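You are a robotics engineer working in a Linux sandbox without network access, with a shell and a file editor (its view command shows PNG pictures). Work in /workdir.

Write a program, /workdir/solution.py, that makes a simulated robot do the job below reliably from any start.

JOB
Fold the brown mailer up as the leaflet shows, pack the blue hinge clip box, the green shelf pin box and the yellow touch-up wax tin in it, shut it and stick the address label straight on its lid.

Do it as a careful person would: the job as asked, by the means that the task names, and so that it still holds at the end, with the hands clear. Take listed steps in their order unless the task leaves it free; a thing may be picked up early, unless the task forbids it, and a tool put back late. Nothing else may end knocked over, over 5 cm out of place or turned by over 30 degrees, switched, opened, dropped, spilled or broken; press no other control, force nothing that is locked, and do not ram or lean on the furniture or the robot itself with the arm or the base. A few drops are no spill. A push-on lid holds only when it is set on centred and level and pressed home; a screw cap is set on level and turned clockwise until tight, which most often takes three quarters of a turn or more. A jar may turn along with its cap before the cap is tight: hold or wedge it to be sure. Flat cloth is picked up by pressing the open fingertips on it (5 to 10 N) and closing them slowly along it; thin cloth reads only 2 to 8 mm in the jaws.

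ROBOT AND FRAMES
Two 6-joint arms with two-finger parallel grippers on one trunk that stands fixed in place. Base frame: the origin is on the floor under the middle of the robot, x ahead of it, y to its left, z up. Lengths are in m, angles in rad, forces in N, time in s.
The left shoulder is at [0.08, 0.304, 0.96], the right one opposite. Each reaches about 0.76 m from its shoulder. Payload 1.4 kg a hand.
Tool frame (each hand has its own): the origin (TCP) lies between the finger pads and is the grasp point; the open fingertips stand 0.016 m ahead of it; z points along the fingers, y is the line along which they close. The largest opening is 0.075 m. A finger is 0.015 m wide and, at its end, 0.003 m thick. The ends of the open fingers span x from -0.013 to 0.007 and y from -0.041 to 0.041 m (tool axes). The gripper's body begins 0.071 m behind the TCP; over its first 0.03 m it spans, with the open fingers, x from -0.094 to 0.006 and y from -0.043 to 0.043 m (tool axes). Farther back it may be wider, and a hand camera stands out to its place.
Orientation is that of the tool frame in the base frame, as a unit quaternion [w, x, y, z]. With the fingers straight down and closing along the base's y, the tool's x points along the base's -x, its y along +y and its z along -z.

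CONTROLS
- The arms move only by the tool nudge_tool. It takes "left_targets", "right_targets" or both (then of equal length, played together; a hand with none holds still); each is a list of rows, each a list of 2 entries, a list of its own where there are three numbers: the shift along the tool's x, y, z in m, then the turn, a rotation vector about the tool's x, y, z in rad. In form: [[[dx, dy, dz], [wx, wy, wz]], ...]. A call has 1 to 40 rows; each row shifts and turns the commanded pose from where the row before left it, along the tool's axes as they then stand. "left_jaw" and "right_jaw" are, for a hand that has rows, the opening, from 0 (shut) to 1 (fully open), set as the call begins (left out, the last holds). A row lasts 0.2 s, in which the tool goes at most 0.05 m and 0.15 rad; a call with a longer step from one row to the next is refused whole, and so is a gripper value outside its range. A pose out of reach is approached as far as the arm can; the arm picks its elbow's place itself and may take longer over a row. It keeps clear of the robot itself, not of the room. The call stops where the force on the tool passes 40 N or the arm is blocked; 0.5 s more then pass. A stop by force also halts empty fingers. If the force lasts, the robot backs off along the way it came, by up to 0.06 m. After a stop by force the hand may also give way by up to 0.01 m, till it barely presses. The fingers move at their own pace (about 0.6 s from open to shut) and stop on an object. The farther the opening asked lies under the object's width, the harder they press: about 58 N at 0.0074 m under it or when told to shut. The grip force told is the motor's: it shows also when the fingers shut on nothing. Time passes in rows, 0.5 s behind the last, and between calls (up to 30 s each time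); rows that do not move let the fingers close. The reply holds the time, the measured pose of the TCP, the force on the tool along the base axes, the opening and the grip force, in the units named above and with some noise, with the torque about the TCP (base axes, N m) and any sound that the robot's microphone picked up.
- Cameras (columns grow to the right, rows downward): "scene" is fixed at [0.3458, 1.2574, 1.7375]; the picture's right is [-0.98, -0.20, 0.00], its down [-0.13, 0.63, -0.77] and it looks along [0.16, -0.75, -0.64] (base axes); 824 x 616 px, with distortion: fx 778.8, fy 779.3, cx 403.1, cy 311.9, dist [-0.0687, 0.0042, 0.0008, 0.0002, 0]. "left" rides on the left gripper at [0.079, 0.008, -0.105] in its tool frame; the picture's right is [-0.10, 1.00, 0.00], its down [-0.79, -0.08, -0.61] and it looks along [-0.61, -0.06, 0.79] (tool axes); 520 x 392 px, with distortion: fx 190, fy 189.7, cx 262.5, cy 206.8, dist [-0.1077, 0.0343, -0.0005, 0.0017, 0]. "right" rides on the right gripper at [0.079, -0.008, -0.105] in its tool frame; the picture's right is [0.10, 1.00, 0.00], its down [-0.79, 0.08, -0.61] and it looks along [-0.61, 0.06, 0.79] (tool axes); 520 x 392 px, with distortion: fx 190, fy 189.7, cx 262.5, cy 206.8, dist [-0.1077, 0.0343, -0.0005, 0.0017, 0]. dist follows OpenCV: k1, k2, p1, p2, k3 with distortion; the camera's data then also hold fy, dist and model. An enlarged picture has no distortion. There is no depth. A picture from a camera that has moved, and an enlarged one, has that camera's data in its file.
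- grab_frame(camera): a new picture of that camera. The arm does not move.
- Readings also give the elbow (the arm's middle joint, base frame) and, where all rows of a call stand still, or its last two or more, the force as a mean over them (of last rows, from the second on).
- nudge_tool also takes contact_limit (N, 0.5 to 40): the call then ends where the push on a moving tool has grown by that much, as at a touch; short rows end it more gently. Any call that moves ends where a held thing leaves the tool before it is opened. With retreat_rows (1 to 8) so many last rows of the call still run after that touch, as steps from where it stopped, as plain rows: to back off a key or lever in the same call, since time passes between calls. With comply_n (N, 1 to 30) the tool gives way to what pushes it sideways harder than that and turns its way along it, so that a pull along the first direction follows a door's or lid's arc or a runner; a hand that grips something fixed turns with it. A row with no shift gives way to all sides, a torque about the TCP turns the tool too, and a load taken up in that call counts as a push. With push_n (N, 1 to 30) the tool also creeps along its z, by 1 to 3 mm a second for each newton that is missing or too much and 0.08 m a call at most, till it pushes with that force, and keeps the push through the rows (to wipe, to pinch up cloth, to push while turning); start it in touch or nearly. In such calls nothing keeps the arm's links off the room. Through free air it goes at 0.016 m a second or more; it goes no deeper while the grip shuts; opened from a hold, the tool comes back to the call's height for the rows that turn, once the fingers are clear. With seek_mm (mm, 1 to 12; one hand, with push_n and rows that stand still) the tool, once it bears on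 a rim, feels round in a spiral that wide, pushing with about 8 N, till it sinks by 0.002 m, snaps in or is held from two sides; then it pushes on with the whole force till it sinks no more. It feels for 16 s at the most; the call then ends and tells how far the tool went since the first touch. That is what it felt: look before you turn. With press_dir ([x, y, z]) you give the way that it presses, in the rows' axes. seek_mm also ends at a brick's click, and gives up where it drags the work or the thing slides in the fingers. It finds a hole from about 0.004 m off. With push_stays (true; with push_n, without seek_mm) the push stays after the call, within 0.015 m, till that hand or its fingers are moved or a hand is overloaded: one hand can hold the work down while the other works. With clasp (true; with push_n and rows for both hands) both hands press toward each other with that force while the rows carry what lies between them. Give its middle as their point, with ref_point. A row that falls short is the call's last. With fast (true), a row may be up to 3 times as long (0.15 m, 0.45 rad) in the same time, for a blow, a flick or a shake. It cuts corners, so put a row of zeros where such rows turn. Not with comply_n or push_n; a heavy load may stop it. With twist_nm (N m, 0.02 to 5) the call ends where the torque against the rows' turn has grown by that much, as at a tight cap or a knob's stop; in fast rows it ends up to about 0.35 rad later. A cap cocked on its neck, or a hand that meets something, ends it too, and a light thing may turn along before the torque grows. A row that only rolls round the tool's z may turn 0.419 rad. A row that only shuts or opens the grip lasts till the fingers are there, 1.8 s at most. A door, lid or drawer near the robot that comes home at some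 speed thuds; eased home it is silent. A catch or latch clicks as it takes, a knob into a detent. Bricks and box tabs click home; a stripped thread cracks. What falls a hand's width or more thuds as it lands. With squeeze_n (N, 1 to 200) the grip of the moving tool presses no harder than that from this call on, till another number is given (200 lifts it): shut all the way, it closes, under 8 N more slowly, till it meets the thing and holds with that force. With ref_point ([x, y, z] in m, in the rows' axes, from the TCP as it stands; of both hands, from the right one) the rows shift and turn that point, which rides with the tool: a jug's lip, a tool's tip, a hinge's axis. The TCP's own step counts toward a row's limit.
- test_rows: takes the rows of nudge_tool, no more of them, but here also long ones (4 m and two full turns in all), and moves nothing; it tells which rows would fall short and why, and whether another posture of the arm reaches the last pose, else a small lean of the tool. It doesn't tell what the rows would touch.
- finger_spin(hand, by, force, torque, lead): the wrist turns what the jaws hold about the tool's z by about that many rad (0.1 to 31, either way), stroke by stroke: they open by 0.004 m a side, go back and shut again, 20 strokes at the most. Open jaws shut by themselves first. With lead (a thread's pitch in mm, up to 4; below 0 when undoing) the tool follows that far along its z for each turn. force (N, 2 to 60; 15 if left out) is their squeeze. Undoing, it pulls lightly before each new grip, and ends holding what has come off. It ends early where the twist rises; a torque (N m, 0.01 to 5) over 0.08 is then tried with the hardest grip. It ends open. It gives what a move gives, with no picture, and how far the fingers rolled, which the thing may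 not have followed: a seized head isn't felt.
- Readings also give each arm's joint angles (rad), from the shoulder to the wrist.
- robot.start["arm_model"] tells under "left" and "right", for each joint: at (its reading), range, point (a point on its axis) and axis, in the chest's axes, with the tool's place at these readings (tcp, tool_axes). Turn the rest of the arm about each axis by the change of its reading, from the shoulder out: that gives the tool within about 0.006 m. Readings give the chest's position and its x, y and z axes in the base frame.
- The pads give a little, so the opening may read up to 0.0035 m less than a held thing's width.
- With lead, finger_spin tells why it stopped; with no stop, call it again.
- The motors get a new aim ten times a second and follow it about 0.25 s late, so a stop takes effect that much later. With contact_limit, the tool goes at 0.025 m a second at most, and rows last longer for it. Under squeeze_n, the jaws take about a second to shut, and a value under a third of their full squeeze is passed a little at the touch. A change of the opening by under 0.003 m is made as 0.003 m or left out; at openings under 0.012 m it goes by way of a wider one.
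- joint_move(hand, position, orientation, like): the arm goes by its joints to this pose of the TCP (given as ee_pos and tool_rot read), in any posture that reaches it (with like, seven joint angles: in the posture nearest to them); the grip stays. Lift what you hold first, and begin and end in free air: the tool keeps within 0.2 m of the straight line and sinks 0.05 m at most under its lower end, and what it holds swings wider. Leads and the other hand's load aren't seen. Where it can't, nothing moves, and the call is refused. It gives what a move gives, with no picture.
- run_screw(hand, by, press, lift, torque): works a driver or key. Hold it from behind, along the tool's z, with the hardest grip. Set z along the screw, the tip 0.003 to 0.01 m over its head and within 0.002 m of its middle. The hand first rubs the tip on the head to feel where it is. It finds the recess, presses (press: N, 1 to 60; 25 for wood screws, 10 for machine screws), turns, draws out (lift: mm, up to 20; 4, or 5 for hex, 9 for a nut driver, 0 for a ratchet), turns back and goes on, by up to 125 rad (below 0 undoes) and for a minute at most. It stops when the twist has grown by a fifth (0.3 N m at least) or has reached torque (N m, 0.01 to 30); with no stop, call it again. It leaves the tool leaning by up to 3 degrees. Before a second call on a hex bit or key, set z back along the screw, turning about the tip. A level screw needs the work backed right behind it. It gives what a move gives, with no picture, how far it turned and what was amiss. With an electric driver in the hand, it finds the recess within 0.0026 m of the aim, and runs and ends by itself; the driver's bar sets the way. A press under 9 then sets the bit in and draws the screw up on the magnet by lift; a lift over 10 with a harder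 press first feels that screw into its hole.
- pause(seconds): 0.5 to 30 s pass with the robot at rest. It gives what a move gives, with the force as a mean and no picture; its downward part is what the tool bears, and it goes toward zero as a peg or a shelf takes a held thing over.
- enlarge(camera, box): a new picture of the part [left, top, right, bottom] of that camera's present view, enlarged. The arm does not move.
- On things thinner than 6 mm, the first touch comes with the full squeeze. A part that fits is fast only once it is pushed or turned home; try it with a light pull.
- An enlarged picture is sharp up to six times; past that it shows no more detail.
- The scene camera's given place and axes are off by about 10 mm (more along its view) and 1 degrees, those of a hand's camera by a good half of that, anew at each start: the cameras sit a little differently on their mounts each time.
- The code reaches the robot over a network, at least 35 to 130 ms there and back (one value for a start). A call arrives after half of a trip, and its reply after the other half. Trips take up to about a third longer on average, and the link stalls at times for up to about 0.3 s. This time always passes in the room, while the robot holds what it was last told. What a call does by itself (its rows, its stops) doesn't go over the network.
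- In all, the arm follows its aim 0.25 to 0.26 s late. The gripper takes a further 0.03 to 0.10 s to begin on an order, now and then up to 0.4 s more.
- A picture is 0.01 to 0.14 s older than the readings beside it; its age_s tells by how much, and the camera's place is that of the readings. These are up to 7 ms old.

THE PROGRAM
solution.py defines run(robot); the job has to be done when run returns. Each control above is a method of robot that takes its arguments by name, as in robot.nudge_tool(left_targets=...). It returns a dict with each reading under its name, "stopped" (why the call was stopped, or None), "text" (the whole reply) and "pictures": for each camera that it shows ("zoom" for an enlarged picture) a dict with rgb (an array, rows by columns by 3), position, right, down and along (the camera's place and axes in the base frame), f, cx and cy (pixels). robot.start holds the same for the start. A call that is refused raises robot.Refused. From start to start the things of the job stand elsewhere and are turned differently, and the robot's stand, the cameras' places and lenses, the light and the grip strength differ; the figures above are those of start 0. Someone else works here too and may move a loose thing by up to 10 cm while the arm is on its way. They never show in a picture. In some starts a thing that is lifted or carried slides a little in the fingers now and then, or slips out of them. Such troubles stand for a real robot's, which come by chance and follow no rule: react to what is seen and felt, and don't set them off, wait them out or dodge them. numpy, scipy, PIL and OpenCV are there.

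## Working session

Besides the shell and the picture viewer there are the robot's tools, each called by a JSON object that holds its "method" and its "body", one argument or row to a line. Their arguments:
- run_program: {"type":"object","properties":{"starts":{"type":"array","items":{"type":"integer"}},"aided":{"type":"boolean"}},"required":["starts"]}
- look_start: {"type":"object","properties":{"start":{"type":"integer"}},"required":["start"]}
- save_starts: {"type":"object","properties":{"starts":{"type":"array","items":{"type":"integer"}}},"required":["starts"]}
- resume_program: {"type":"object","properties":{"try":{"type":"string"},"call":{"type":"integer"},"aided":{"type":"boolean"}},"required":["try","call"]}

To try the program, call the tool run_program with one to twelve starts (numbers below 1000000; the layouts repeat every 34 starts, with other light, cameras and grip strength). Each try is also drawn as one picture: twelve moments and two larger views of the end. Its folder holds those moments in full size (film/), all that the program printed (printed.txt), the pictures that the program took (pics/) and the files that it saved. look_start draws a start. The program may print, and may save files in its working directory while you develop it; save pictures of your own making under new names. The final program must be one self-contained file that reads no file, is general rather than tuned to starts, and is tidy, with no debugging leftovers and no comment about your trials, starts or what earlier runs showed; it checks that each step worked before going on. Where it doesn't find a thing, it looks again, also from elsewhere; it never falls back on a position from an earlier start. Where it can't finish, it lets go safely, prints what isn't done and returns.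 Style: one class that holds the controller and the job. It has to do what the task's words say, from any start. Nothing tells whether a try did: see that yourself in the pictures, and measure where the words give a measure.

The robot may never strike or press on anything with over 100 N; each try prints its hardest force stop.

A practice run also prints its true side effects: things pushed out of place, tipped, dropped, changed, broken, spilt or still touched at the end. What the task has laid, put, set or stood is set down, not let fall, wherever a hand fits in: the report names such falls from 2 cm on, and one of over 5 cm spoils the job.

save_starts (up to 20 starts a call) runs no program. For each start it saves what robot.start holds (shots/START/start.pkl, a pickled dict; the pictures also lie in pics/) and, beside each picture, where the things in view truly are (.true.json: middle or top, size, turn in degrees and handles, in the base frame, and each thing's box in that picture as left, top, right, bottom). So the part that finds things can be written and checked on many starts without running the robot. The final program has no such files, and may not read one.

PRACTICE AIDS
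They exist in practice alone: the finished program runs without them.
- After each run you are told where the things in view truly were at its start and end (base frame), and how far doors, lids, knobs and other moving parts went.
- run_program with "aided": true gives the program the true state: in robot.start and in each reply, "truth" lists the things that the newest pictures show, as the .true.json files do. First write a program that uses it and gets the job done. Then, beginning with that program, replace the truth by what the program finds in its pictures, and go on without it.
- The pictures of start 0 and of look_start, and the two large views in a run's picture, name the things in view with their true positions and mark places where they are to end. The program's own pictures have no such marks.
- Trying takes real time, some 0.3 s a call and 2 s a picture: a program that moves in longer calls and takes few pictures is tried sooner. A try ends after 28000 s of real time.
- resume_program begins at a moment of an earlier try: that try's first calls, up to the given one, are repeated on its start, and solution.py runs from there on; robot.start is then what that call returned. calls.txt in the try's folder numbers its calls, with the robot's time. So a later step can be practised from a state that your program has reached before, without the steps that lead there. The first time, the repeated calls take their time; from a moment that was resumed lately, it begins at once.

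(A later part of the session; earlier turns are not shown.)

```bash
cd /workdir && wc -l src/*.py && cat src/a_base.py src/b_mailer.py
```

```text
   151 src/a_base.py
   149 src/b_mailer.py
   398 src/c_vision.py
    54 src/c_zplan.py
   334 src/d_control.py
   407 src/e_fold.py
   138 src/f_shut.py
   223 src/g_pack.py
    71 src/h_label.py
   171 src/i_job.py
    89 src/z_dev.py
  2185 total
"""Folds a roll-end mailer from its flat blank, packs three things in it, shuts it and labels it.

The box frame lies on the bench under the middle of the mailer's base: X to the right seen from the front wall,
Y toward the lid, Z up. Lengths are in m, forces in N, fold angles and headings in degrees.
"""
import re
from types import SimpleNamespace

import cv2
import numpy as np
from scipy.optimize import least_squares
from scipy.spatial.transform import Rotation

HANDS = ('left', 'right')
SIDE = {'left': -1, 'right': 1}
OTHER = {'left': 'right', 'right': 'left'}
BENCH = 0.74
CARD = 0.003
OPENING = 0.075
TIP = np.array([-0.001, 0, 0.016])
PALM_EDGE = np.array([0.006, 0, -0.071])
JOINTS = [0, 1, 3, 4, 5, 6]
STIFFNESS = np.array([80, 80, 80, 10, 10, 10.0])
FLEX = np.array([3.3, 0.4, 1.8, 6, 5.5, 6]) * 1e-3
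FRICTION_LAG = np.array([4, 13, 7, 6, 7, 7]) * 1e-3
STRAIGHTEST = 0.7
BODY_CORNER = np.array([0.12, 0.836])
HAND_BALLS = ((0, -0.04, 0.008, 0.012), (0, 0.04, 0.008, 0.012), (0.087, 0, -0.118, 0.026), (-0.045, 0, -0.08, 0.075),
              (-0.044, 0, -0.2, 0.08))
UP = np.array([0, 0, 1.0])


# ---------------------------------------------------------------- poses

def unit(v):
    v = np.asarray(v, float)
    return v / np.linalg.norm(v)


def cos_sin(deg):
    return np.cos(np.radians(deg)), np.sin(np.radians(deg))


def rexp(w):
    return cv2.Rodrigues(np.asarray(w, float).reshape(3, 1))[0]


def rlog(R):
    return Rotation.from_matrix(R).as_rotvec()


def turn_z(deg):
    return rexp([0, 0, np.radians(deg)])


def pose(R=np.eye(3), p=(0, 0, 0)):
    M = np.eye(4)
    M[:3, :3], M[:3, 3] = R, p
    return M


def on_bench(x, y, heading):
    return pose(turn_z(heading), [x, y, BENCH])


def heading_of(M):
    return np.degrees(np.arctan2(M[1, 0], M[0, 0]))


def wrap(deg, period=360):
    return (deg + period / 2) % period - period / 2


def inverse(M):
    return pose(M[:3, :3].T, -M[:3, :3].T @ M[:3, 3])


def apply(M, points):
    return np.asarray(points, float) @ M[:3, :3].T + M[:3, 3]


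def nearest_rotation(A):
    U, _, V = np.linalg.svd(A)
    return U @ V


def axes(z, x):
    """The rotation with this z axis whose x axis is nearest to x."""
    z = unit(z)
    x = unit(np.asarray(x, float) - z * np.dot(x, z))
    return np.column_stack([x, np.cross(z, x), z])


def lean(toward, tilt):
    """A direction that points down and leans by tilt toward the given heading."""
    (ca, sa), (ct, st) = cos_sin(toward), cos_sin(tilt)
    return np.array([st * ca, st * sa, -ct])


def tip_at(p, R, point=TIP):
    return pose(R, np.asarray(p, float) - R @ point)


def between(A, B, s):
    R = A[:3, :3] @ rexp(s * rlog(A[:3, :3].T @ B[:3, :3]))
    return tip_at((1 - s) * apply(A, TIP) + s * apply(B, TIP), R)


def gap(A, B):
    """How far the fingertip goes and the tool turns from one pose to the other."""
    return np.linalg.norm(apply(A, TIP) - apply(B, TIP)), np.linalg.norm(rlog(A[:3, :3].T @ B[:3, :3]))


# ---------------------------------------------------------------- arm model

def arm_model(data, chest):
    limits = np.array(data['range'])[JOINTS]
    limits[2, 0] = STRAIGHTEST / 2
    return SimpleNamespace(
        at=np.array(data['at'])[JOINTS], limits=limits,
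        points=np.array(data['point'])[JOINTS] + chest, axes=np.array([unit(data['axis'][j]) for j in JOINTS]),
        tool=pose(nearest_rotation(np.array(data['tool_axes']).T), np.array(data['tcp']) + chest))


def forward(model, q):
    """The tool's pose, its Jacobian and the joints' places."""
    G, places, directions = np.eye(4), np.zeros((6, 3)), np.zeros((6, 3))
    for i in range(6):
        places[i], directions[i] = G[:3, :3] @ model.points[i] + G[:3, 3], G[:3, :3] @ model.axes[i]
        R = rexp(model.axes[i] * (q[i] - model.at[i]))
        G = G @ pose(R, model.points[i] - R @ model.points[i])
    M = G @ model.tool
    return M, np.vstack([np.cross(directions, M[:3, 3] - places).T, directions.T]), places


def solve_joints(model, M, q, margin=0.0):
    """Joint angles near q for the pose M, and the error that is left."""
    for _ in range(40):
        F, J, _ = forward(model, q)
        e = np.r_[M[:3, 3] - F[:3, 3], 0.2 * rlog(M[:3, :3] @ F[:3, :3].T)]
        if np.abs(e).max() < 1e-4:
            break
        J[3:] *= 0.2
        d = np.linalg.solve(J.T @ J + 1e-4 * np.eye(6), J.T @ e)
        if d[2] < 0 and q[2] <= model.limits[2, 0] + margin:
            J[:, 2] = 0
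            d = np.linalg.solve(J.T @ J + 1e-4 * np.eye(6), J.T @ e)
        q = np.clip(q + d * min(1, 0.5 / np.abs(d).max()), model.limits[:, 0] + margin, model.limits[:, 1] - margin)
    return q, np.linalg.norm(e)


# ---------------------------------------------------------------- the mailer

WALL_Y, EAR_X, OUTER_X, TOP_X, INNER_X, RIM_X = 0.0555, 0.0947, 0.0982, 0.1574, 0.1642, 0.221
LID_Y, WING_X, TUCK_Y = 0.1145, 0.087, 0.222
WALL_SPAN, LID_SPAN = LID_Y - WALL_Y, TUCK_Y - LID_Y


def mirrored(outline):
    return [(-x, y) for x, y in outline][::-1]


def rounded(cx, cy, r, first, last, n):
    return [(cx + r * np.cos(a), cy + r * np.sin(a)) for a in np.radians(np.linspace(first, last, n))]


def cut_panels():
    """Each panel's parent, a point on its crease, the crease's axis and its outline in the flat blank."""
    def both(half):
        return half + mirrored(half)
    table = {
        'base': (None, None, None, both([(OUTER_X, -WALL_Y), (OUTER_X, WALL_Y)])),
        'front wall': ('base', (0, -WALL_Y), (-1, 0),
                       both(rounded(0, -0.114, 0.0105, 70, 0, 3) + [(EAR_X, -0.114), (EAR_X, -WALL_Y)])),
        'back wall': ('base', (0, WALL_Y), (1, 0), both([(EAR_X, WALL_Y), (EAR_X, LID_Y)])),
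        'lid': ('back wall', (0, LID_Y), (1, 0), both([(WING_X, LID_Y), (WING_X, TUCK_Y)])),
        'tuck flap': ('lid', (0, TUCK_Y), (1, 0), both([(0.0825, TUCK_Y)] + rounded(0.0585, 0.252, 0.024, 0, 90, 5)))}
    ear = [(EAR_X, 0.0587), (0.147, 0.0587), (0.147, 0.097), (0.124, 0.111), (EAR_X, 0.1125)]
    wing = [(WING_X, 0.117), (0.1, 0.121), (0.115, 0.133), (0.128, 0.149), (0.137, 0.162), (0.137, 0.198),
            (WING_X, 0.216)]
    for hand, s in SIDE.items():
        for name, parent, x, outline in (
                ('front ear', 'front wall', EAR_X, [(x, -y) for x, y in ear][::-1]),
                ('back ear', 'back wall', EAR_X, ear),
                ('outer wall', 'base', OUTER_X, [(OUTER_X, -0.057), (TOP_X, -0.057), (TOP_X, 0.057), (OUTER_X, 0.057)]),
                ('wall top', f'{hand} outer wall', TOP_X,
                 [(TOP_X, -0.055), (INNER_X, -0.055), (INNER_X, 0.055), (TOP_X, 0.055)]),
                ('inner wall', f'{hand} wall top', INNER_X,
                 [(INNER_X, -0.0535), (RIM_X, -0.05), (RIM_X, 0.05), (INNER_X, 0.0535)]),
                ('wing', 'lid', WING_X, wing)):
            table[f'{hand} {name}'] = (parent, (s * x, 0), (0, -s), outline if s > 0 else mirrored(outline))
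    return {name: SimpleNamespace(parent=row[0], point=row[1], axis=row[2], outline=row[3])
            for name, row in table.items()}


PANELS = cut_panels()
NAMES = list(PANELS)
CUT, CREASE, SLOT, SLIT, FOLD, FLUTES = range(6)


def carried_by(name):
    return [] if name == 'base' else carried_by(PANELS[name].parent) + [name]


def panel_frames(angles):
    """Where each panel's part of the flat blank lies in the box frame at these fold angles."""
    frames = {'base': np.eye(4)}
    for name in NAMES[1:]:
        panel = PANELS[name]
        R, p = rexp(np.radians(angles.get(name, 0)) * np.array([*panel.axis, 0])), np.array([*panel.point, CARD / 2])
        frames[name] = frames[panel.parent] @ pose(R, p - R @ p)
    return frames


def rim_pieces(step=0.012):
    """The panels' rims in short pieces: each one's panel, ends, kind and the panel beyond it."""
    rows = []

    def add(panel, a, b, kind, beyond=-1):
        n = max(1, round(np.linalg.norm(np.subtract(b, a)) / step))
        points = np.linspace(a, b, n + 1)
        rows.extend((panel, *points[i], *points[i + 1], kind, beyond) for i in range(n))

    def on_crease(panel, ends):
        return all(abs((x - panel.point[0]) * panel.axis[1] - (y - panel.point[1]) * panel.axis[0]) < 1e-5
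                   for x, y in ends)

    for k, (name, panel) in enumerate(PANELS.items()):
        for ends in zip(panel.outline, panel.outline[1:] + panel.outline[:1]):
            children = [j for j, p in enumerate(PANELS.values()) if p.parent == name and on_crease(p, ends)]
            if panel.parent and on_crease(panel, ends):
                add(k, *ends, CREASE, NAMES.index(panel.parent))
            elif children:
                add(k, *ends, CREASE, children[0])
            elif np.linalg.norm(np.subtract(*ends)) > 0.004:
                add(k, *ends, SLIT if all(abs(x) < 0.158 and 0.056 < abs(y) < 0.059 for x, y in ends) else CUT)
    for sx in (1, -1):
        for sy in (1, -1):
            slot = [(sx * x, sy * y) for x, y in ((0.089, 0.0175), (0.089, 0.041), (0.094, 0.041), (0.094, 0.0175))]
            slot = slot[::sx * sy]
            for ends in zip(slot, slot[1:] + slot[:1]):
                add(0, *ends, SLOT)
    rows = np.array(rows)
    a, b = rows[:, 1:3], rows[:, 3:5]
    along = (b - a) / np.linalg.norm(b - a, axis=1)[:, None]
    return SimpleNamespace(panel=rows[:, 0].astype(int), a=a, b=b, outward=np.c_[along[:, 1], -along[:, 0]],
                           kind=rows[:, 5].astype(int), beyond=rows[:, 6].astype(int))


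RIMS = rim_pieces()
HULLS = [cv2.convexHull(np.float32(p.outline))[:, 0].astype(float) for p in PANELS.values()]
CARRIES = {hinge: np.array([hinge in carried_by(n) for n in NAMES]) for hinge in NAMES[1:]}


def behind_card(points, eye, frames):
    """Which points lie behind a panel, seen from the eye."""
    hidden = np.zeros(len(points), bool)
    for frame, hull in zip(frames, HULLS):
        p, e = (apply(inverse(frame), x) - UP * CARD / 2 for x in (points, eye))
        k = np.nonzero((p[:, 2] * e[2] < 0) & (np.abs(p[:, 2]) > 0.002))[0]
        x = p[k, :2] + (e[:2] - p[k, :2]) * (p[k, 2] / (p[k, 2] - e[2]))[:, None]
        d = np.roll(hull, -1, 0) - hull
        d /= np.linalg.norm(d, axis=1)[:, None]
        hidden[k] |= (d[:, 0] * (x[:, None, 1] - hull[:, 1]) - d[:, 1] * (x[:, None, 0] - hull[:, 0]) > -0.001).all(1)
    return hidden


# ---------------------------------------------------------------- the other things

LABEL, FEEDER, LEAFLET = (0.06, 0.08), (0.12, 0.118, 0.075), (0.42, 0.193)
LEAFLET_SLOPE = np.array([0, 0.454, 0.891])
FEEDER_BEHIND, LID_Z, LABEL_X, LABEL_TILT = 0.043, 0.0605, 0.02, 50


def flat_item(name, size, tilts, berths, shove=0.0, lid=None):
    """An item whose frame lies under its middle; the jaws close along its y. Of the round tin only the lid has colour.

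    The fingers carry it into the box at one of the tilts. A berth tells the X and Y at which it is lowered, the height
    of what it comes to lie on, and the X and Y at which it is set down. It is then shoved so far to the right.
    """
    half = np.array(size[:2]) / 2
    rim = rounded(0, 0, half[0], 0, 340, 18) if lid else [half * (a, b) for a in (-1, 1) for b in (-1, 1)]
    return SimpleNamespace(name=name, colour=name.split()[0], size=size, round=bool(lid), radius=np.linalg.norm(rim[0]),
                           corners=np.array([(*p, size[2] - z) for p in rim for z in (0, lid or size[2])]),
                           tilts=tilts, berths=berths, shove=shove)


ITEMS = (flat_item('blue hinge clip box', (0.09, 0.052, 0.018), (35, 39, 30), shove=0.015, berths=(
             (0.028, 0.002, 0, 0.032, 0.006), (0.02, 0.007, 0, 0.032, 0.008), (0.02, -0.004, 0, 0.032, 0.002))),
         flat_item('green shelf pin box', (0.044, 0.064, 0.016), (46, 43), (
             (-0.025, 0.018, 0, -0.025, 0.034), (-0.031, 0.024, 0, -0.029, 0.034), (0.03, 0.018, 0.018, 0.03, 0.018))),
         flat_item('yellow touch-up wax tin', (0.048, 0.048, 0.016), (25,), lid=0.007, berths=(
             (-0.026, -0.021, 0, -0.026, -0.015), (-0.029, -0.026, 0, -0.029, -0.019),
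             (-0.026, -0.015, 0, -0.026, -0.012), (0.035, -0.018, 0.018, 0.035, -0.014))))


def label_attitude(camera, skew, tilt=LABEL_TILT):
    """The fingers' attitude in the label's frame."""
    return axes(lean(90, tilt), [camera, 0, 0]) @ rexp([0, np.radians(skew * camera), 0])
```

```bash
cd /workdir && cat src/c_zplan.py src/d_control.py
```

```text
# ---------------------------------------------------------------- room on the bench

# Patches of the box frame (X from, X to, Y from, Y to) that the card or a low hand takes up.
BLANK = ((-RIM_X, RIM_X, -0.057, 0.057), (-0.147, 0.147, -0.114, 0.2), (-WING_X, WING_X, 0.2, 0.276))
OPEN_SIDES = ((-RIM_X, RIM_X, -0.065, 0.065),)
ONE_SIDE_OPEN = ((-RIM_X, 0.1, -0.065, 0.065),)
WALL_WORK = ((-0.3, 0, -0.16, 0.2), (0, 0.19, -0.12, 0.04))
EAR_WORK = ((0, 0.31, -0.16, 0.16),)
RIGHT_WORK = EAR_WORK + ((0, 0.365, -0.18, 0.08),)
LEFT_WORK = ((-0.31, 0, -0.09, 0.05), (0, 0.16, -0.2, 0.1))


def outline_of(M, size):
    corners = [(sx * size[0] / 2, sy * size[1] / 2) for sx in (-1, 1) for sy in (-1, 1)]
    return apply(M, np.pad(along_outline(corners, 48)[0], ((0, 0), (0, 1))))


def stages_of(route, count=12):
    return [between(a, b, u) for a, b in zip(route, route[1:]) for u in np.linspace(0, 1, count)] or route


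def distances(points, boxes, patches):
    """How far each point lies from the nearest of the patches, with the box at any of these poses."""
    local, patches = np.array([apply(inverse(box), points)[:, :2] for box in boxes]), np.array(patches)[:, None, None]
    return np.linalg.norm(np.maximum(0, np.maximum(patches[..., ::2] - local, local - patches[..., 1::2])), axis=3).min((0, 1))


def plan_places(start, label, label_turn):
    """Where the mailer is to lie for its walls, right ears, right side and the rest, and its way to the first of these."""
    feeder = np.r_[outline_of(label @ pose(p=[0, FEEDER_BEHIND, 0]), FEEDER), outline_of(label, LABEL)]
    nearest = start[0, 3] - 0.04

    def first_clear(routes, patches, room=0.015):
        return max(routes, key=lambda route: min(room, distances(feeder, stages_of(route), patches).min()))

    def place(x, heading, rate, least, most, patches):
        return first_clear([[on_bench(max(x, nearest), y, heading + rate * y)] for y in np.arange(least, most, 0.01)], patches)[0]
    walls = place(0.415, -87, 70, -0.02, 0.21, BLANK + WALL_WORK)
    right = place(0.42, -90, 30, walls[1, 3], 0.28, RIGHT_WORK)
    ears = right if right[1, 3] < 0.2 else place(0.42, -90, 40, walls[1, 3], 0.28, EAR_WORK)
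    rest = place(0.44, label_turn, 0, -0.02, 0.15, LEFT_WORK)
    detours = [pose(p=[0, y, 0]) @ walls for y in np.arange(0, 0.1, 0.01)]
    routes = [[start, walls]] + [[start, pose(start[:3, :3], via[:3, 3]), via, walls] for via in detours]
    route = first_clear(routes, BLANK, min(0.012, distances(feeder, [start], BLANK).min() - 0.002))
    return SimpleNamespace(route=route, walls=walls, ears=ears, right=right, rest=rest)


def room_left(points, plan):
    """How far each point lies from all that the plan takes up."""
    return np.min([distances(points, stages_of(route), patches) for route, patches in (
        (plan.route, BLANK), ([plan.walls], WALL_WORK), ([plan.walls, plan.right], OPEN_SIDES),
        ([plan.right, plan.rest], ONE_SIDE_OPEN), ([plan.rest], LEFT_WORK))], 0)
# Where the right hand holds the base down while a wall is folded: out, y and the fingers' attitude.
WALL_HOLDS = {'back wall': (-0.01, -0.03, (80, 46, 80)), 'front wall': (0.035, 0.026, (30, 23, 88))}
# The wall's angle, the ear's angle and the fingers' slant while a wall is turned up; last, where it is let go.
WALL_STAGES = {'back wall': ((0, 42, 0), (45, 36, 10), (72, 18, 30), (92, 0, 37), (98, -18, 45), (66, 2, 37)),
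               'front wall': ((0, 42, -10), (35, 38, 20), (60, 24, 42), (88, 2, 52), (100, -11, 50), (68, 0, 55))}

# The pushing finger's attitude (toward, tilt, roll) by the angle of the flap that it pushes.
FRONT_PUSH = ((20, 65, 25, 90), (60, 60, 32, 90), (90, 58, 42, 85), (105, 55, 45, 55), (120, 52, 45, 15),
              (135, 50, 45, -10), (150, 45, 44, -20))
# The angles of a side's outer wall, top and inner wall that it may be left at.
ROLLED_SIDE = ((90, 80, 100), (58, 40, 65), (57, 54, 48))
RAISED_SIDE = ((50, 3, 9), (0, 4, 16))
# The lid's and the tuck flap's angles after a try to shut it.
OPEN_LID = ((18, 72), (2, 60), (36, 72), (54, 72))
# How the label may be taken: the camera's side, the fingers' skew and their tilt.
LABEL_GRIPS = ((1, 0, 50), (-1, 0, 50), (1, 20, 50), (-1, -20, 50), (1, 20, 42), (-1, -20, 42), (1, 32, 42), (1, 20, 35))
ASIDE_TILTS = (25, 35, 12, 45, 0)
LABEL_LOOKOUTS = ((0.42, -0.27), (0.55, -0.3), (0.36, -0.15), (0.36, -0.4))
ITEM_LOOKOUTS = ((0.48, 0.4), (0.4, 0.55), (0.58, 0.3), (0.36, 0.25), (0.42, 0.05))


def scheduled(table, at):
    first, *others = np.transpose(table)
    return [np.interp(at, first, column) for column in others]


class Unfinished(Exception):
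    """A step could not be done."""


class MailerJob:
    """The two arms' controller and the job that it does."""

    def __init__(self, robot):
        self.robot, self.reading = robot, robot.start
        self.arms = {}
        for hand in HANDS:
            model = arm_model(robot.start['arm_model'][hand], np.array(robot.start['chest position']))
            self.arms[hand] = SimpleNamespace(model=model, offset=np.zeros(6), mount=np.eye(4), jaw=1.0)
            self.adopt(hand)
        self.scene_error = np.eye(4)
        self.box, self.angles = None, dict.fromkeys(NAMES[1:], 0.0)
        self.sightings, self.survey, self.clicks = [], [], 0
        self.trouble, self.carrying = None, False
        self.places, self.label, self.plan, self.wood = {}, None, None, None

    # ------------------------------------------------------------ moving

    def call(self, control, **arguments):
        reply = getattr(self.robot, control)(**arguments)
        if 'left_ee_pos' in reply:
            self.reading = reply
        self.clicks += sum(line.count('click') for line in reply['text'].splitlines() if line.startswith('heard'))
        return reply

    def read_joints(self, hand):
        return np.array(self.reading[f'{hand}_joint angles'])[JOINTS]

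    def read_pose(self, hand):
        w, x, y, z = self.reading[f'{hand}_tool_rot']
        return pose(Rotation.from_quat([x, y, z, w]).as_matrix(), self.reading[f'{hand}_ee_pos'])

    def correction(self, hand, q, offset):
        """What turns a pose reckoned from the motors into the true one."""
        model = self.arms[hand].model
        return forward(model, q + offset)[0] @ inverse(forward(model, q)[0])

    def torques(self, hand):
        """The joints' outside load, from how far they stand off their command."""
        arm, q = self.arms[hand], self.read_joints(hand)
        return STIFFNESS * (solve_joints(arm.model, arm.sent, q)[0] - q - arm.lag)

    def true_pose(self, hand):
        offset = self.arms[hand].offset - FLEX * self.torques(hand)
        return self.correction(hand, self.read_joints(hand), offset) @ self.read_pose(hand)

    def felt(self, hand):
        """The force with which the fingertip pushes."""
        M, J, _ = forward(self.arms[hand].model, self.read_joints(hand))
        J = J[:3] + np.cross(J[3:].T, M[:3, :3] @ TIP).T
        trust = 1 / (STIFFNESS * FRICTION_LAG)
        return np.linalg.lstsq(J.T * trust[:, None], trust * self.torques(hand), rcond=None)[0]

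    def adopt(self, hand):
        """Takes the hand's present pose as its aim, as the robot does after a stop."""
        arm = self.arms[hand]
        arm.sent, arm.lag, arm.force, arm.adrift = self.read_pose(hand), np.zeros(6), np.zeros(6), True
        arm.aim, arm.q = self.true_pose(hand), self.read_joints(hand) + arm.offset

    def command_for(self, hand, aim, force):
        """The pose to ask for so that the soft, sticky joints bring the fingertip to the aim and push with the force.

        The force has six entries: its last three are a torque about the fingertip.
        """
        arm = self.arms[hand]
        q, _ = solve_joints(arm.model, aim, arm.q)
        arm.lag = np.clip(arm.lag + 4 * (q - arm.q), -FRICTION_LAG, FRICTION_LAG)
        arm.q, arm.aim, arm.force = q, aim, force
        torque = forward(arm.model, q)[1].T @ np.r_[force[:3], force[3:] + np.cross(aim[:3, :3] @ TIP, force[:3])]
        asked = q - arm.offset + torque * (1 / STIFFNESS + FLEX) + arm.lag
        return forward(arm.model, np.clip(asked, arm.model.limits[:, 0] + 0.01, arm.model.limits[:, 1] - 0.01))[0]

    def go(self, paths, speed=0.22, jaws=None, still=0, **options):
        """Plays a path of poses, or of poses with forces, for each hand named. Tells whether it ran to its end."""
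        jaws, steps = jaws or {}, {}
        for hand in {**paths, **jaws}:
            arm, path = self.arms[hand], paths.get(hand, [])
            path = [(w, []) if isinstance(w, np.ndarray) else w for w in [(arm.aim, arm.force), *path]]
            steps[hand] = [(M, np.pad(force, (0, 6 - len(force)))) for M, force in path]
        legs = max(2, *map(len, steps.values()))
        steps = {hand: s + s[-1:] * (legs - len(s)) for hand, s in steps.items()}
        commands = []
        for i in range(legs - 1):
            need = max(max(far / speed, turn / 0.68, np.linalg.norm(s[i + 1][1] - s[i][1]) / 20)
                       for s in steps.values() for far, turn in [gap(s[i][0], s[i + 1][0])])
            count = max(1, int(np.ceil(need / 0.2 - 1e-6)))
            commands += [{hand: self.command_for(hand, between(s[i][0], s[i + 1][0], u), (1 - u) * s[i][1] + u * s[i + 1][1])
                          for hand, s in steps.items()} for u in np.arange(1, count + 1) / count]
        return self.send(commands + commands[-1:] * still, jaws, options)

    def in_rows(self, commands):
        """The commands with more put in between wherever a step is too long for one row."""
        rows, last = [], {hand: self.arms[hand].sent for hand in commands[0]}
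        for wanted in commands:
            parts = max(int(max((far + 0.016 * turn) / 0.049, turn / 0.148)) + 1
                        for hand in wanted for far, turn in [gap(last[hand], wanted[hand])])
            rows += [{hand: between(last[hand], M, (k + 1) / parts) for hand, M in wanted.items()} for k in range(parts)]
            last = wanted
        return rows

    def send(self, commands, jaws, options):
        """Plays the commands. Where card coming off the fingers or a resting hand stops a call, the rest is played on."""
        for hand, jaw in jaws.items():
            self.arms[hand].jaw = float(np.clip(jaw, 0, 1))
        orders, slips = {f'{hand}_jaw': self.arms[hand].jaw for hand in jaws}, 0
        while commands:
            commands, arguments = self.in_rows(commands), {**options, **orders}
            for hand in commands[0]:
                poses = [self.arms[hand].sent] + [row[hand] for row in commands[:40]]
                shifts = [inverse(a) @ b for a, b in zip(poses, poses[1:])]
                arguments[f'{hand}_targets'] = [[d[:3, 3].tolist(), rlog(d[:3, :3]).tolist()] for d in shifts]
                self.arms[hand].sent = poses[-1]
            reply, orders = self.call('nudge_tool', **arguments), {}
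            self.trouble = reply['stopped'] or ('out of reach' if 'hand out of reach' in reply['text'] else None)
            if not self.trouble:
                commands = commands[40:]
                continue
            reset = [hand for hand in HANDS if reply['stopped'] or f'{hand} hand out of reach' in reply['text']]
            resting = {hand: self.arms[hand].sent for hand in reset if hand not in commands[0]}
            for hand in reset:
                self.arms[hand].sent, self.arms[hand].adrift = self.read_pose(hand), True
            row = re.search(r'stopped in row (\d+) \((\w+) hand', reply['text'])
            if slips < 4 and (('left the tool' in self.trouble and not self.carrying) or (row and row[2] in resting)):
                slips += 1
                commands = [{**resting, **c} for c in commands[min(int(row[1]) if row else 1, len(commands)) - 1:]]
                continue
            for hand in commands[0]:
                sent = self.arms[hand].sent
                self.adopt(hand)
                self.arms[hand].sent = sent
            if resting:
                trouble = self.trouble
                self.send([resting], {}, {})
                self.trouble = trouble
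            return False
        return True

    def anchor(self, hand):
        """In free air: gives the robot an absolute aim again after a stop has left it in doubt."""
        arm = self.arms[hand]
        if arm.adrift:
            x, y, z, w = Rotation.from_matrix(arm.sent[:3, :3]).as_quat().tolist()
            self.call('joint_move', hand=hand, position=arm.sent[:3, 3].tolist(), orientation=[w, x, y, z])
            arm.adrift = False

    def wait(self, seconds):
        self.call('pause', seconds=float(seconds))

    def within_reach(self, hand, aim):
        """The aim, leant away from the shoulder about its fingertip as far as the arm's length asks for."""
        model, tip = self.arms[hand].model, apply(aim, TIP)
        across = np.cross(unit((tip - model.points[0]) * [1, 1, 0]), UP)
        q = model.at
        for _ in range(12):
            q, error = solve_joints(model, aim, np.where(np.arange(6) == 2, np.maximum(q, 0.7), q), 0.05)
            lack = 0.52 * (np.cos(q[2] / 2) - np.cos(STRAIGHTEST / 2)) + error
            if lack < 0.001:
                break
            aim = tip_at(tip, rexp(across * min(lack / 0.25, 0.15)) @ aim[:3, :3])
        return aim

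    def settle(self, hands, most=10, rounds=3, close=0.002, along=(1, 1, 1)):
        """Takes up the load that keeps the fingertips off their aims. Tells how far off they still are."""
        counted = self.box[:3, :3] * along @ self.box[:3, :3].T
        for left in range(rounds, -1, -1):
            off = {hand: counted @ (apply(self.arms[hand].aim, TIP) - apply(self.true_pose(hand), TIP)) for hand in hands}
            worst = max(map(np.linalg.norm, off.values()))
            if worst < close or not left:
                return worst
            paths = {}
            for hand in hands:
                arm = self.arms[hand]
                M, J, _ = forward(arm.model, arm.q)
                J = J[:3] + np.cross(J[3:].T, M[:3, :3] @ TIP).T
                more = np.pad(counted @ np.linalg.solve(J * (1 / STIFFNESS + FLEX) @ J.T, off[hand]), (0, 3))
                paths[hand] = [(arm.aim, np.clip(arm.force + more, np.minimum(arm.force, -most), np.maximum(arm.force, most)))]
            self.go(paths, still=1)

    # ------------------------------------------------------------ seeing

    def view_of(self, camera, picture):
        view = make_view(picture)
        view.camera = camera
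        if camera in HANDS:
            view.q, view.sag = self.read_joints(camera), FLEX * self.torques(camera) * self.arms[camera].force.any()
        return self.corrected(view)

    def corrected(self, view):
        if view.camera in HANDS:
            arm = self.arms[view.camera]
            view.pose = view.prior = self.correction(view.camera, view.q, arm.offset - view.sag) @ view.told @ arm.mount
        else:
            view.pose = view.prior = self.scene_error @ view.told
        return view

    def look(self, camera):
        return self.view_of(camera, self.call('grab_frame', camera=camera)['pictures'][camera])

    def measure(self, views, box, spans, guesses):
        """Takes up the box's pose and fold angles from the views, if one of the guesses fits them."""
        fit = max((measure_mailer(views, box, self.angles, spans or {}, guess) for guess in guesses), key=evidence)
        if fit.score > 0.45:
            self.box, self.angles = fit.box, fit.angles
        self.fit = fit
        return fit.score > 0.45

    def track(self, spans=None, cameras=HANDS, guesses=((),)):
        """Brings the box's pose and the angles of the creases named up to date from new pictures."""
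        return self.measure([self.look(camera) for camera in cameras], self.box, spans, guesses)

    def watch(self, spans=None, cameras=HANDS, guesses=((),)):
        """Tracks the box; where it is not seen in its place, both hands look for it from above."""
        if self.track(spans, cameras, guesses):
            return
        for out, height in ((0.2, 0.22), (0.16, 0.26), (0.26, 0.2)):
            self.park(*HANDS)
            self.go({hand: [self.spot(hand, out, -0.06, height, 20, 15, 30)] for hand in HANDS}, still=2)
            views = [self.look(hand) for hand in HANDS]
            if self.measure(views, search_mailer(views, self.box, {**self.angles, **dict(guesses[0])}), spans, guesses):
                self.park(*HANDS)
                self.track(spans, HANDS, guesses)
                return
        raise Unfinished('the mailer is not to be seen')

    def note_sighting(self, view, slack):
        """Measures where a hand's camera stands to the flat blank."""
        fit = fit_mailer([view], self.box, {}, box_slack=(1e-5, 1e-5), camera_slack=slack)
        if fit.score < 0.5:
            fit = locate_blank(view)
            view.prior = self.box @ inverse(fit.box) @ fit.poses[0]
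            if gap(view.prior, view.told)[1] > 0.3:
                return
        else:
            view.prior = fit.poses[0]
        fit = fit_mailer([view], self.box, {}, box_slack=(1e-5, 1e-5), camera_slack=(0.05, 0.2), widths=(3, 2, 1.5, 1.5))
        if fit.score > 0.48 and fit.count > 60:
            lever = apply(view.pose, [0, 0, 0.15]) - view.pose[:3, 3]
            swing = np.block([[np.eye(3), np.cross(np.eye(3), lever).T * -1], [np.zeros((3, 3)), np.eye(3)]])
            doubt = fit.covariance[3:, 3:] + swing @ np.diag(np.repeat([0.0007, 0.002], 3) ** 2) @ swing.T
            self.sightings.append(SimpleNamespace(hand=view.camera, q=view.q, told=view.told, box=self.box, pose=view.pose,
                                                  weight=np.linalg.inv(np.linalg.cholesky(doubt))))

    def solve_calibration(self):
        """Finds the joints' offsets, the cameras' mounting errors and the blank's pose that explain the sightings."""
        spread = np.r_[np.tile([0.01, 0.015, 0.02, 0.04, 0.04, 0.04, 0.006, 0.006, 0.008, 0.012, 0.012, 0.012], 2),
                       0.1, 0.1, 0.5]

        def unpack(x):
            hands = {hand: (p[:6], pose(rexp(p[9:]), p[6:9])) for hand, p in zip(HANDS, x[:24].reshape(2, 12))}
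            return hands, pose(rexp(UP * x[26]) @ self.box[:3, :3], self.box[:3, 3] + [*x[24:26], 0])

        def misfits(x):
            hands, box = unpack(x)
            out = []
            for s in self.sightings:
                offset, mount = hands[s.hand]
                camera = s.box @ inverse(box) @ self.correction(s.hand, s.q, offset) @ s.told @ mount
                out.append(s.weight @ np.r_[camera[:3, 3] - s.pose[:3, 3], rlog(camera[:3, :3] @ s.pose[:3, :3].T)])
            return np.array(out)

        x = np.zeros(27)
        while self.sightings:
            x = least_squares(lambda x: np.r_[misfits(x).ravel(), x / spread], x, x_scale=spread, loss='soft_l1',
                              f_scale=2, max_nfev=15, ftol=1e-4).x
            errors = np.linalg.norm(misfits(x), axis=1)
            if errors.max() < 7:
                break
            del self.sightings[errors.argmax()]
        hands, self.box = unpack(x)
        for hand, arm in self.arms.items():
            arm.q = arm.q - arm.offset + hands[hand][0]
            arm.offset, arm.mount = hands[hand]
            arm.aim = forward(arm.model, arm.q)[0]
        self.misfit = errors

    def find_blank(self, views):
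        fits = [locate_blank(view) for view in views]
        support = [sum((g.score - 0.3) * g.count for g in fits if np.less(gap(f.box, g.box), (0.07, 0.2)).all())
                   + 0.1 * f.score * f.count for f in fits]
        best = fits[int(np.argmax(support))]
        return best.box if best.score > 0.48 and best.count > 100 else None

    def survey_pose(self, hand, middle, toward, tilt, roll, x, out, height):
        s = -SIDE[hand]
        R = axes(lean(-s * toward, tilt), turn_z(s * roll) @ [-1, 0, 0])
        return tip_at([x, middle + s * out, BENCH + height], R)

    def calibrate(self):
        self.box = self.find_blank([self.view_of(c, p) for c, p in self.robot.start['pictures'].items()])
        x, middle = 0.41, np.clip(self.box[1, 3], -0.05, 0.1)
        for hand in HANDS:
            self.anchor(hand)
        stations = ((0, 10, 0, 0.03, 0.22, 0.22), (0, 0, -70, -0.03, 0.18, 0.15), (90, 35, -60, 0, 0.1, 0.12),
                    (90, 42, 0, 0.02, 0.08, 0.12), (0, 5, 25, 0.0, 0.12, 0.13), (20, 35, 0, 0.1, 0.11, 0.2),
                    (0, 10, -25, 0.03, 0.3, 0.2))
        for i, (toward, tilt, roll, dx, out, height) in enumerate(stations):
            self.go({hand: [self.survey_pose(hand, middle, toward, tilt, roll, x + dx, out, height)] for hand in HANDS},
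                    still=2)
            for hand in HANDS:
                view = self.look(hand)
                self.survey.append(view)
                self.note_sighting(view, (0.015, 0.06) if i < 2 else (0.008, 0.03))
            self.solve_calibration()
```

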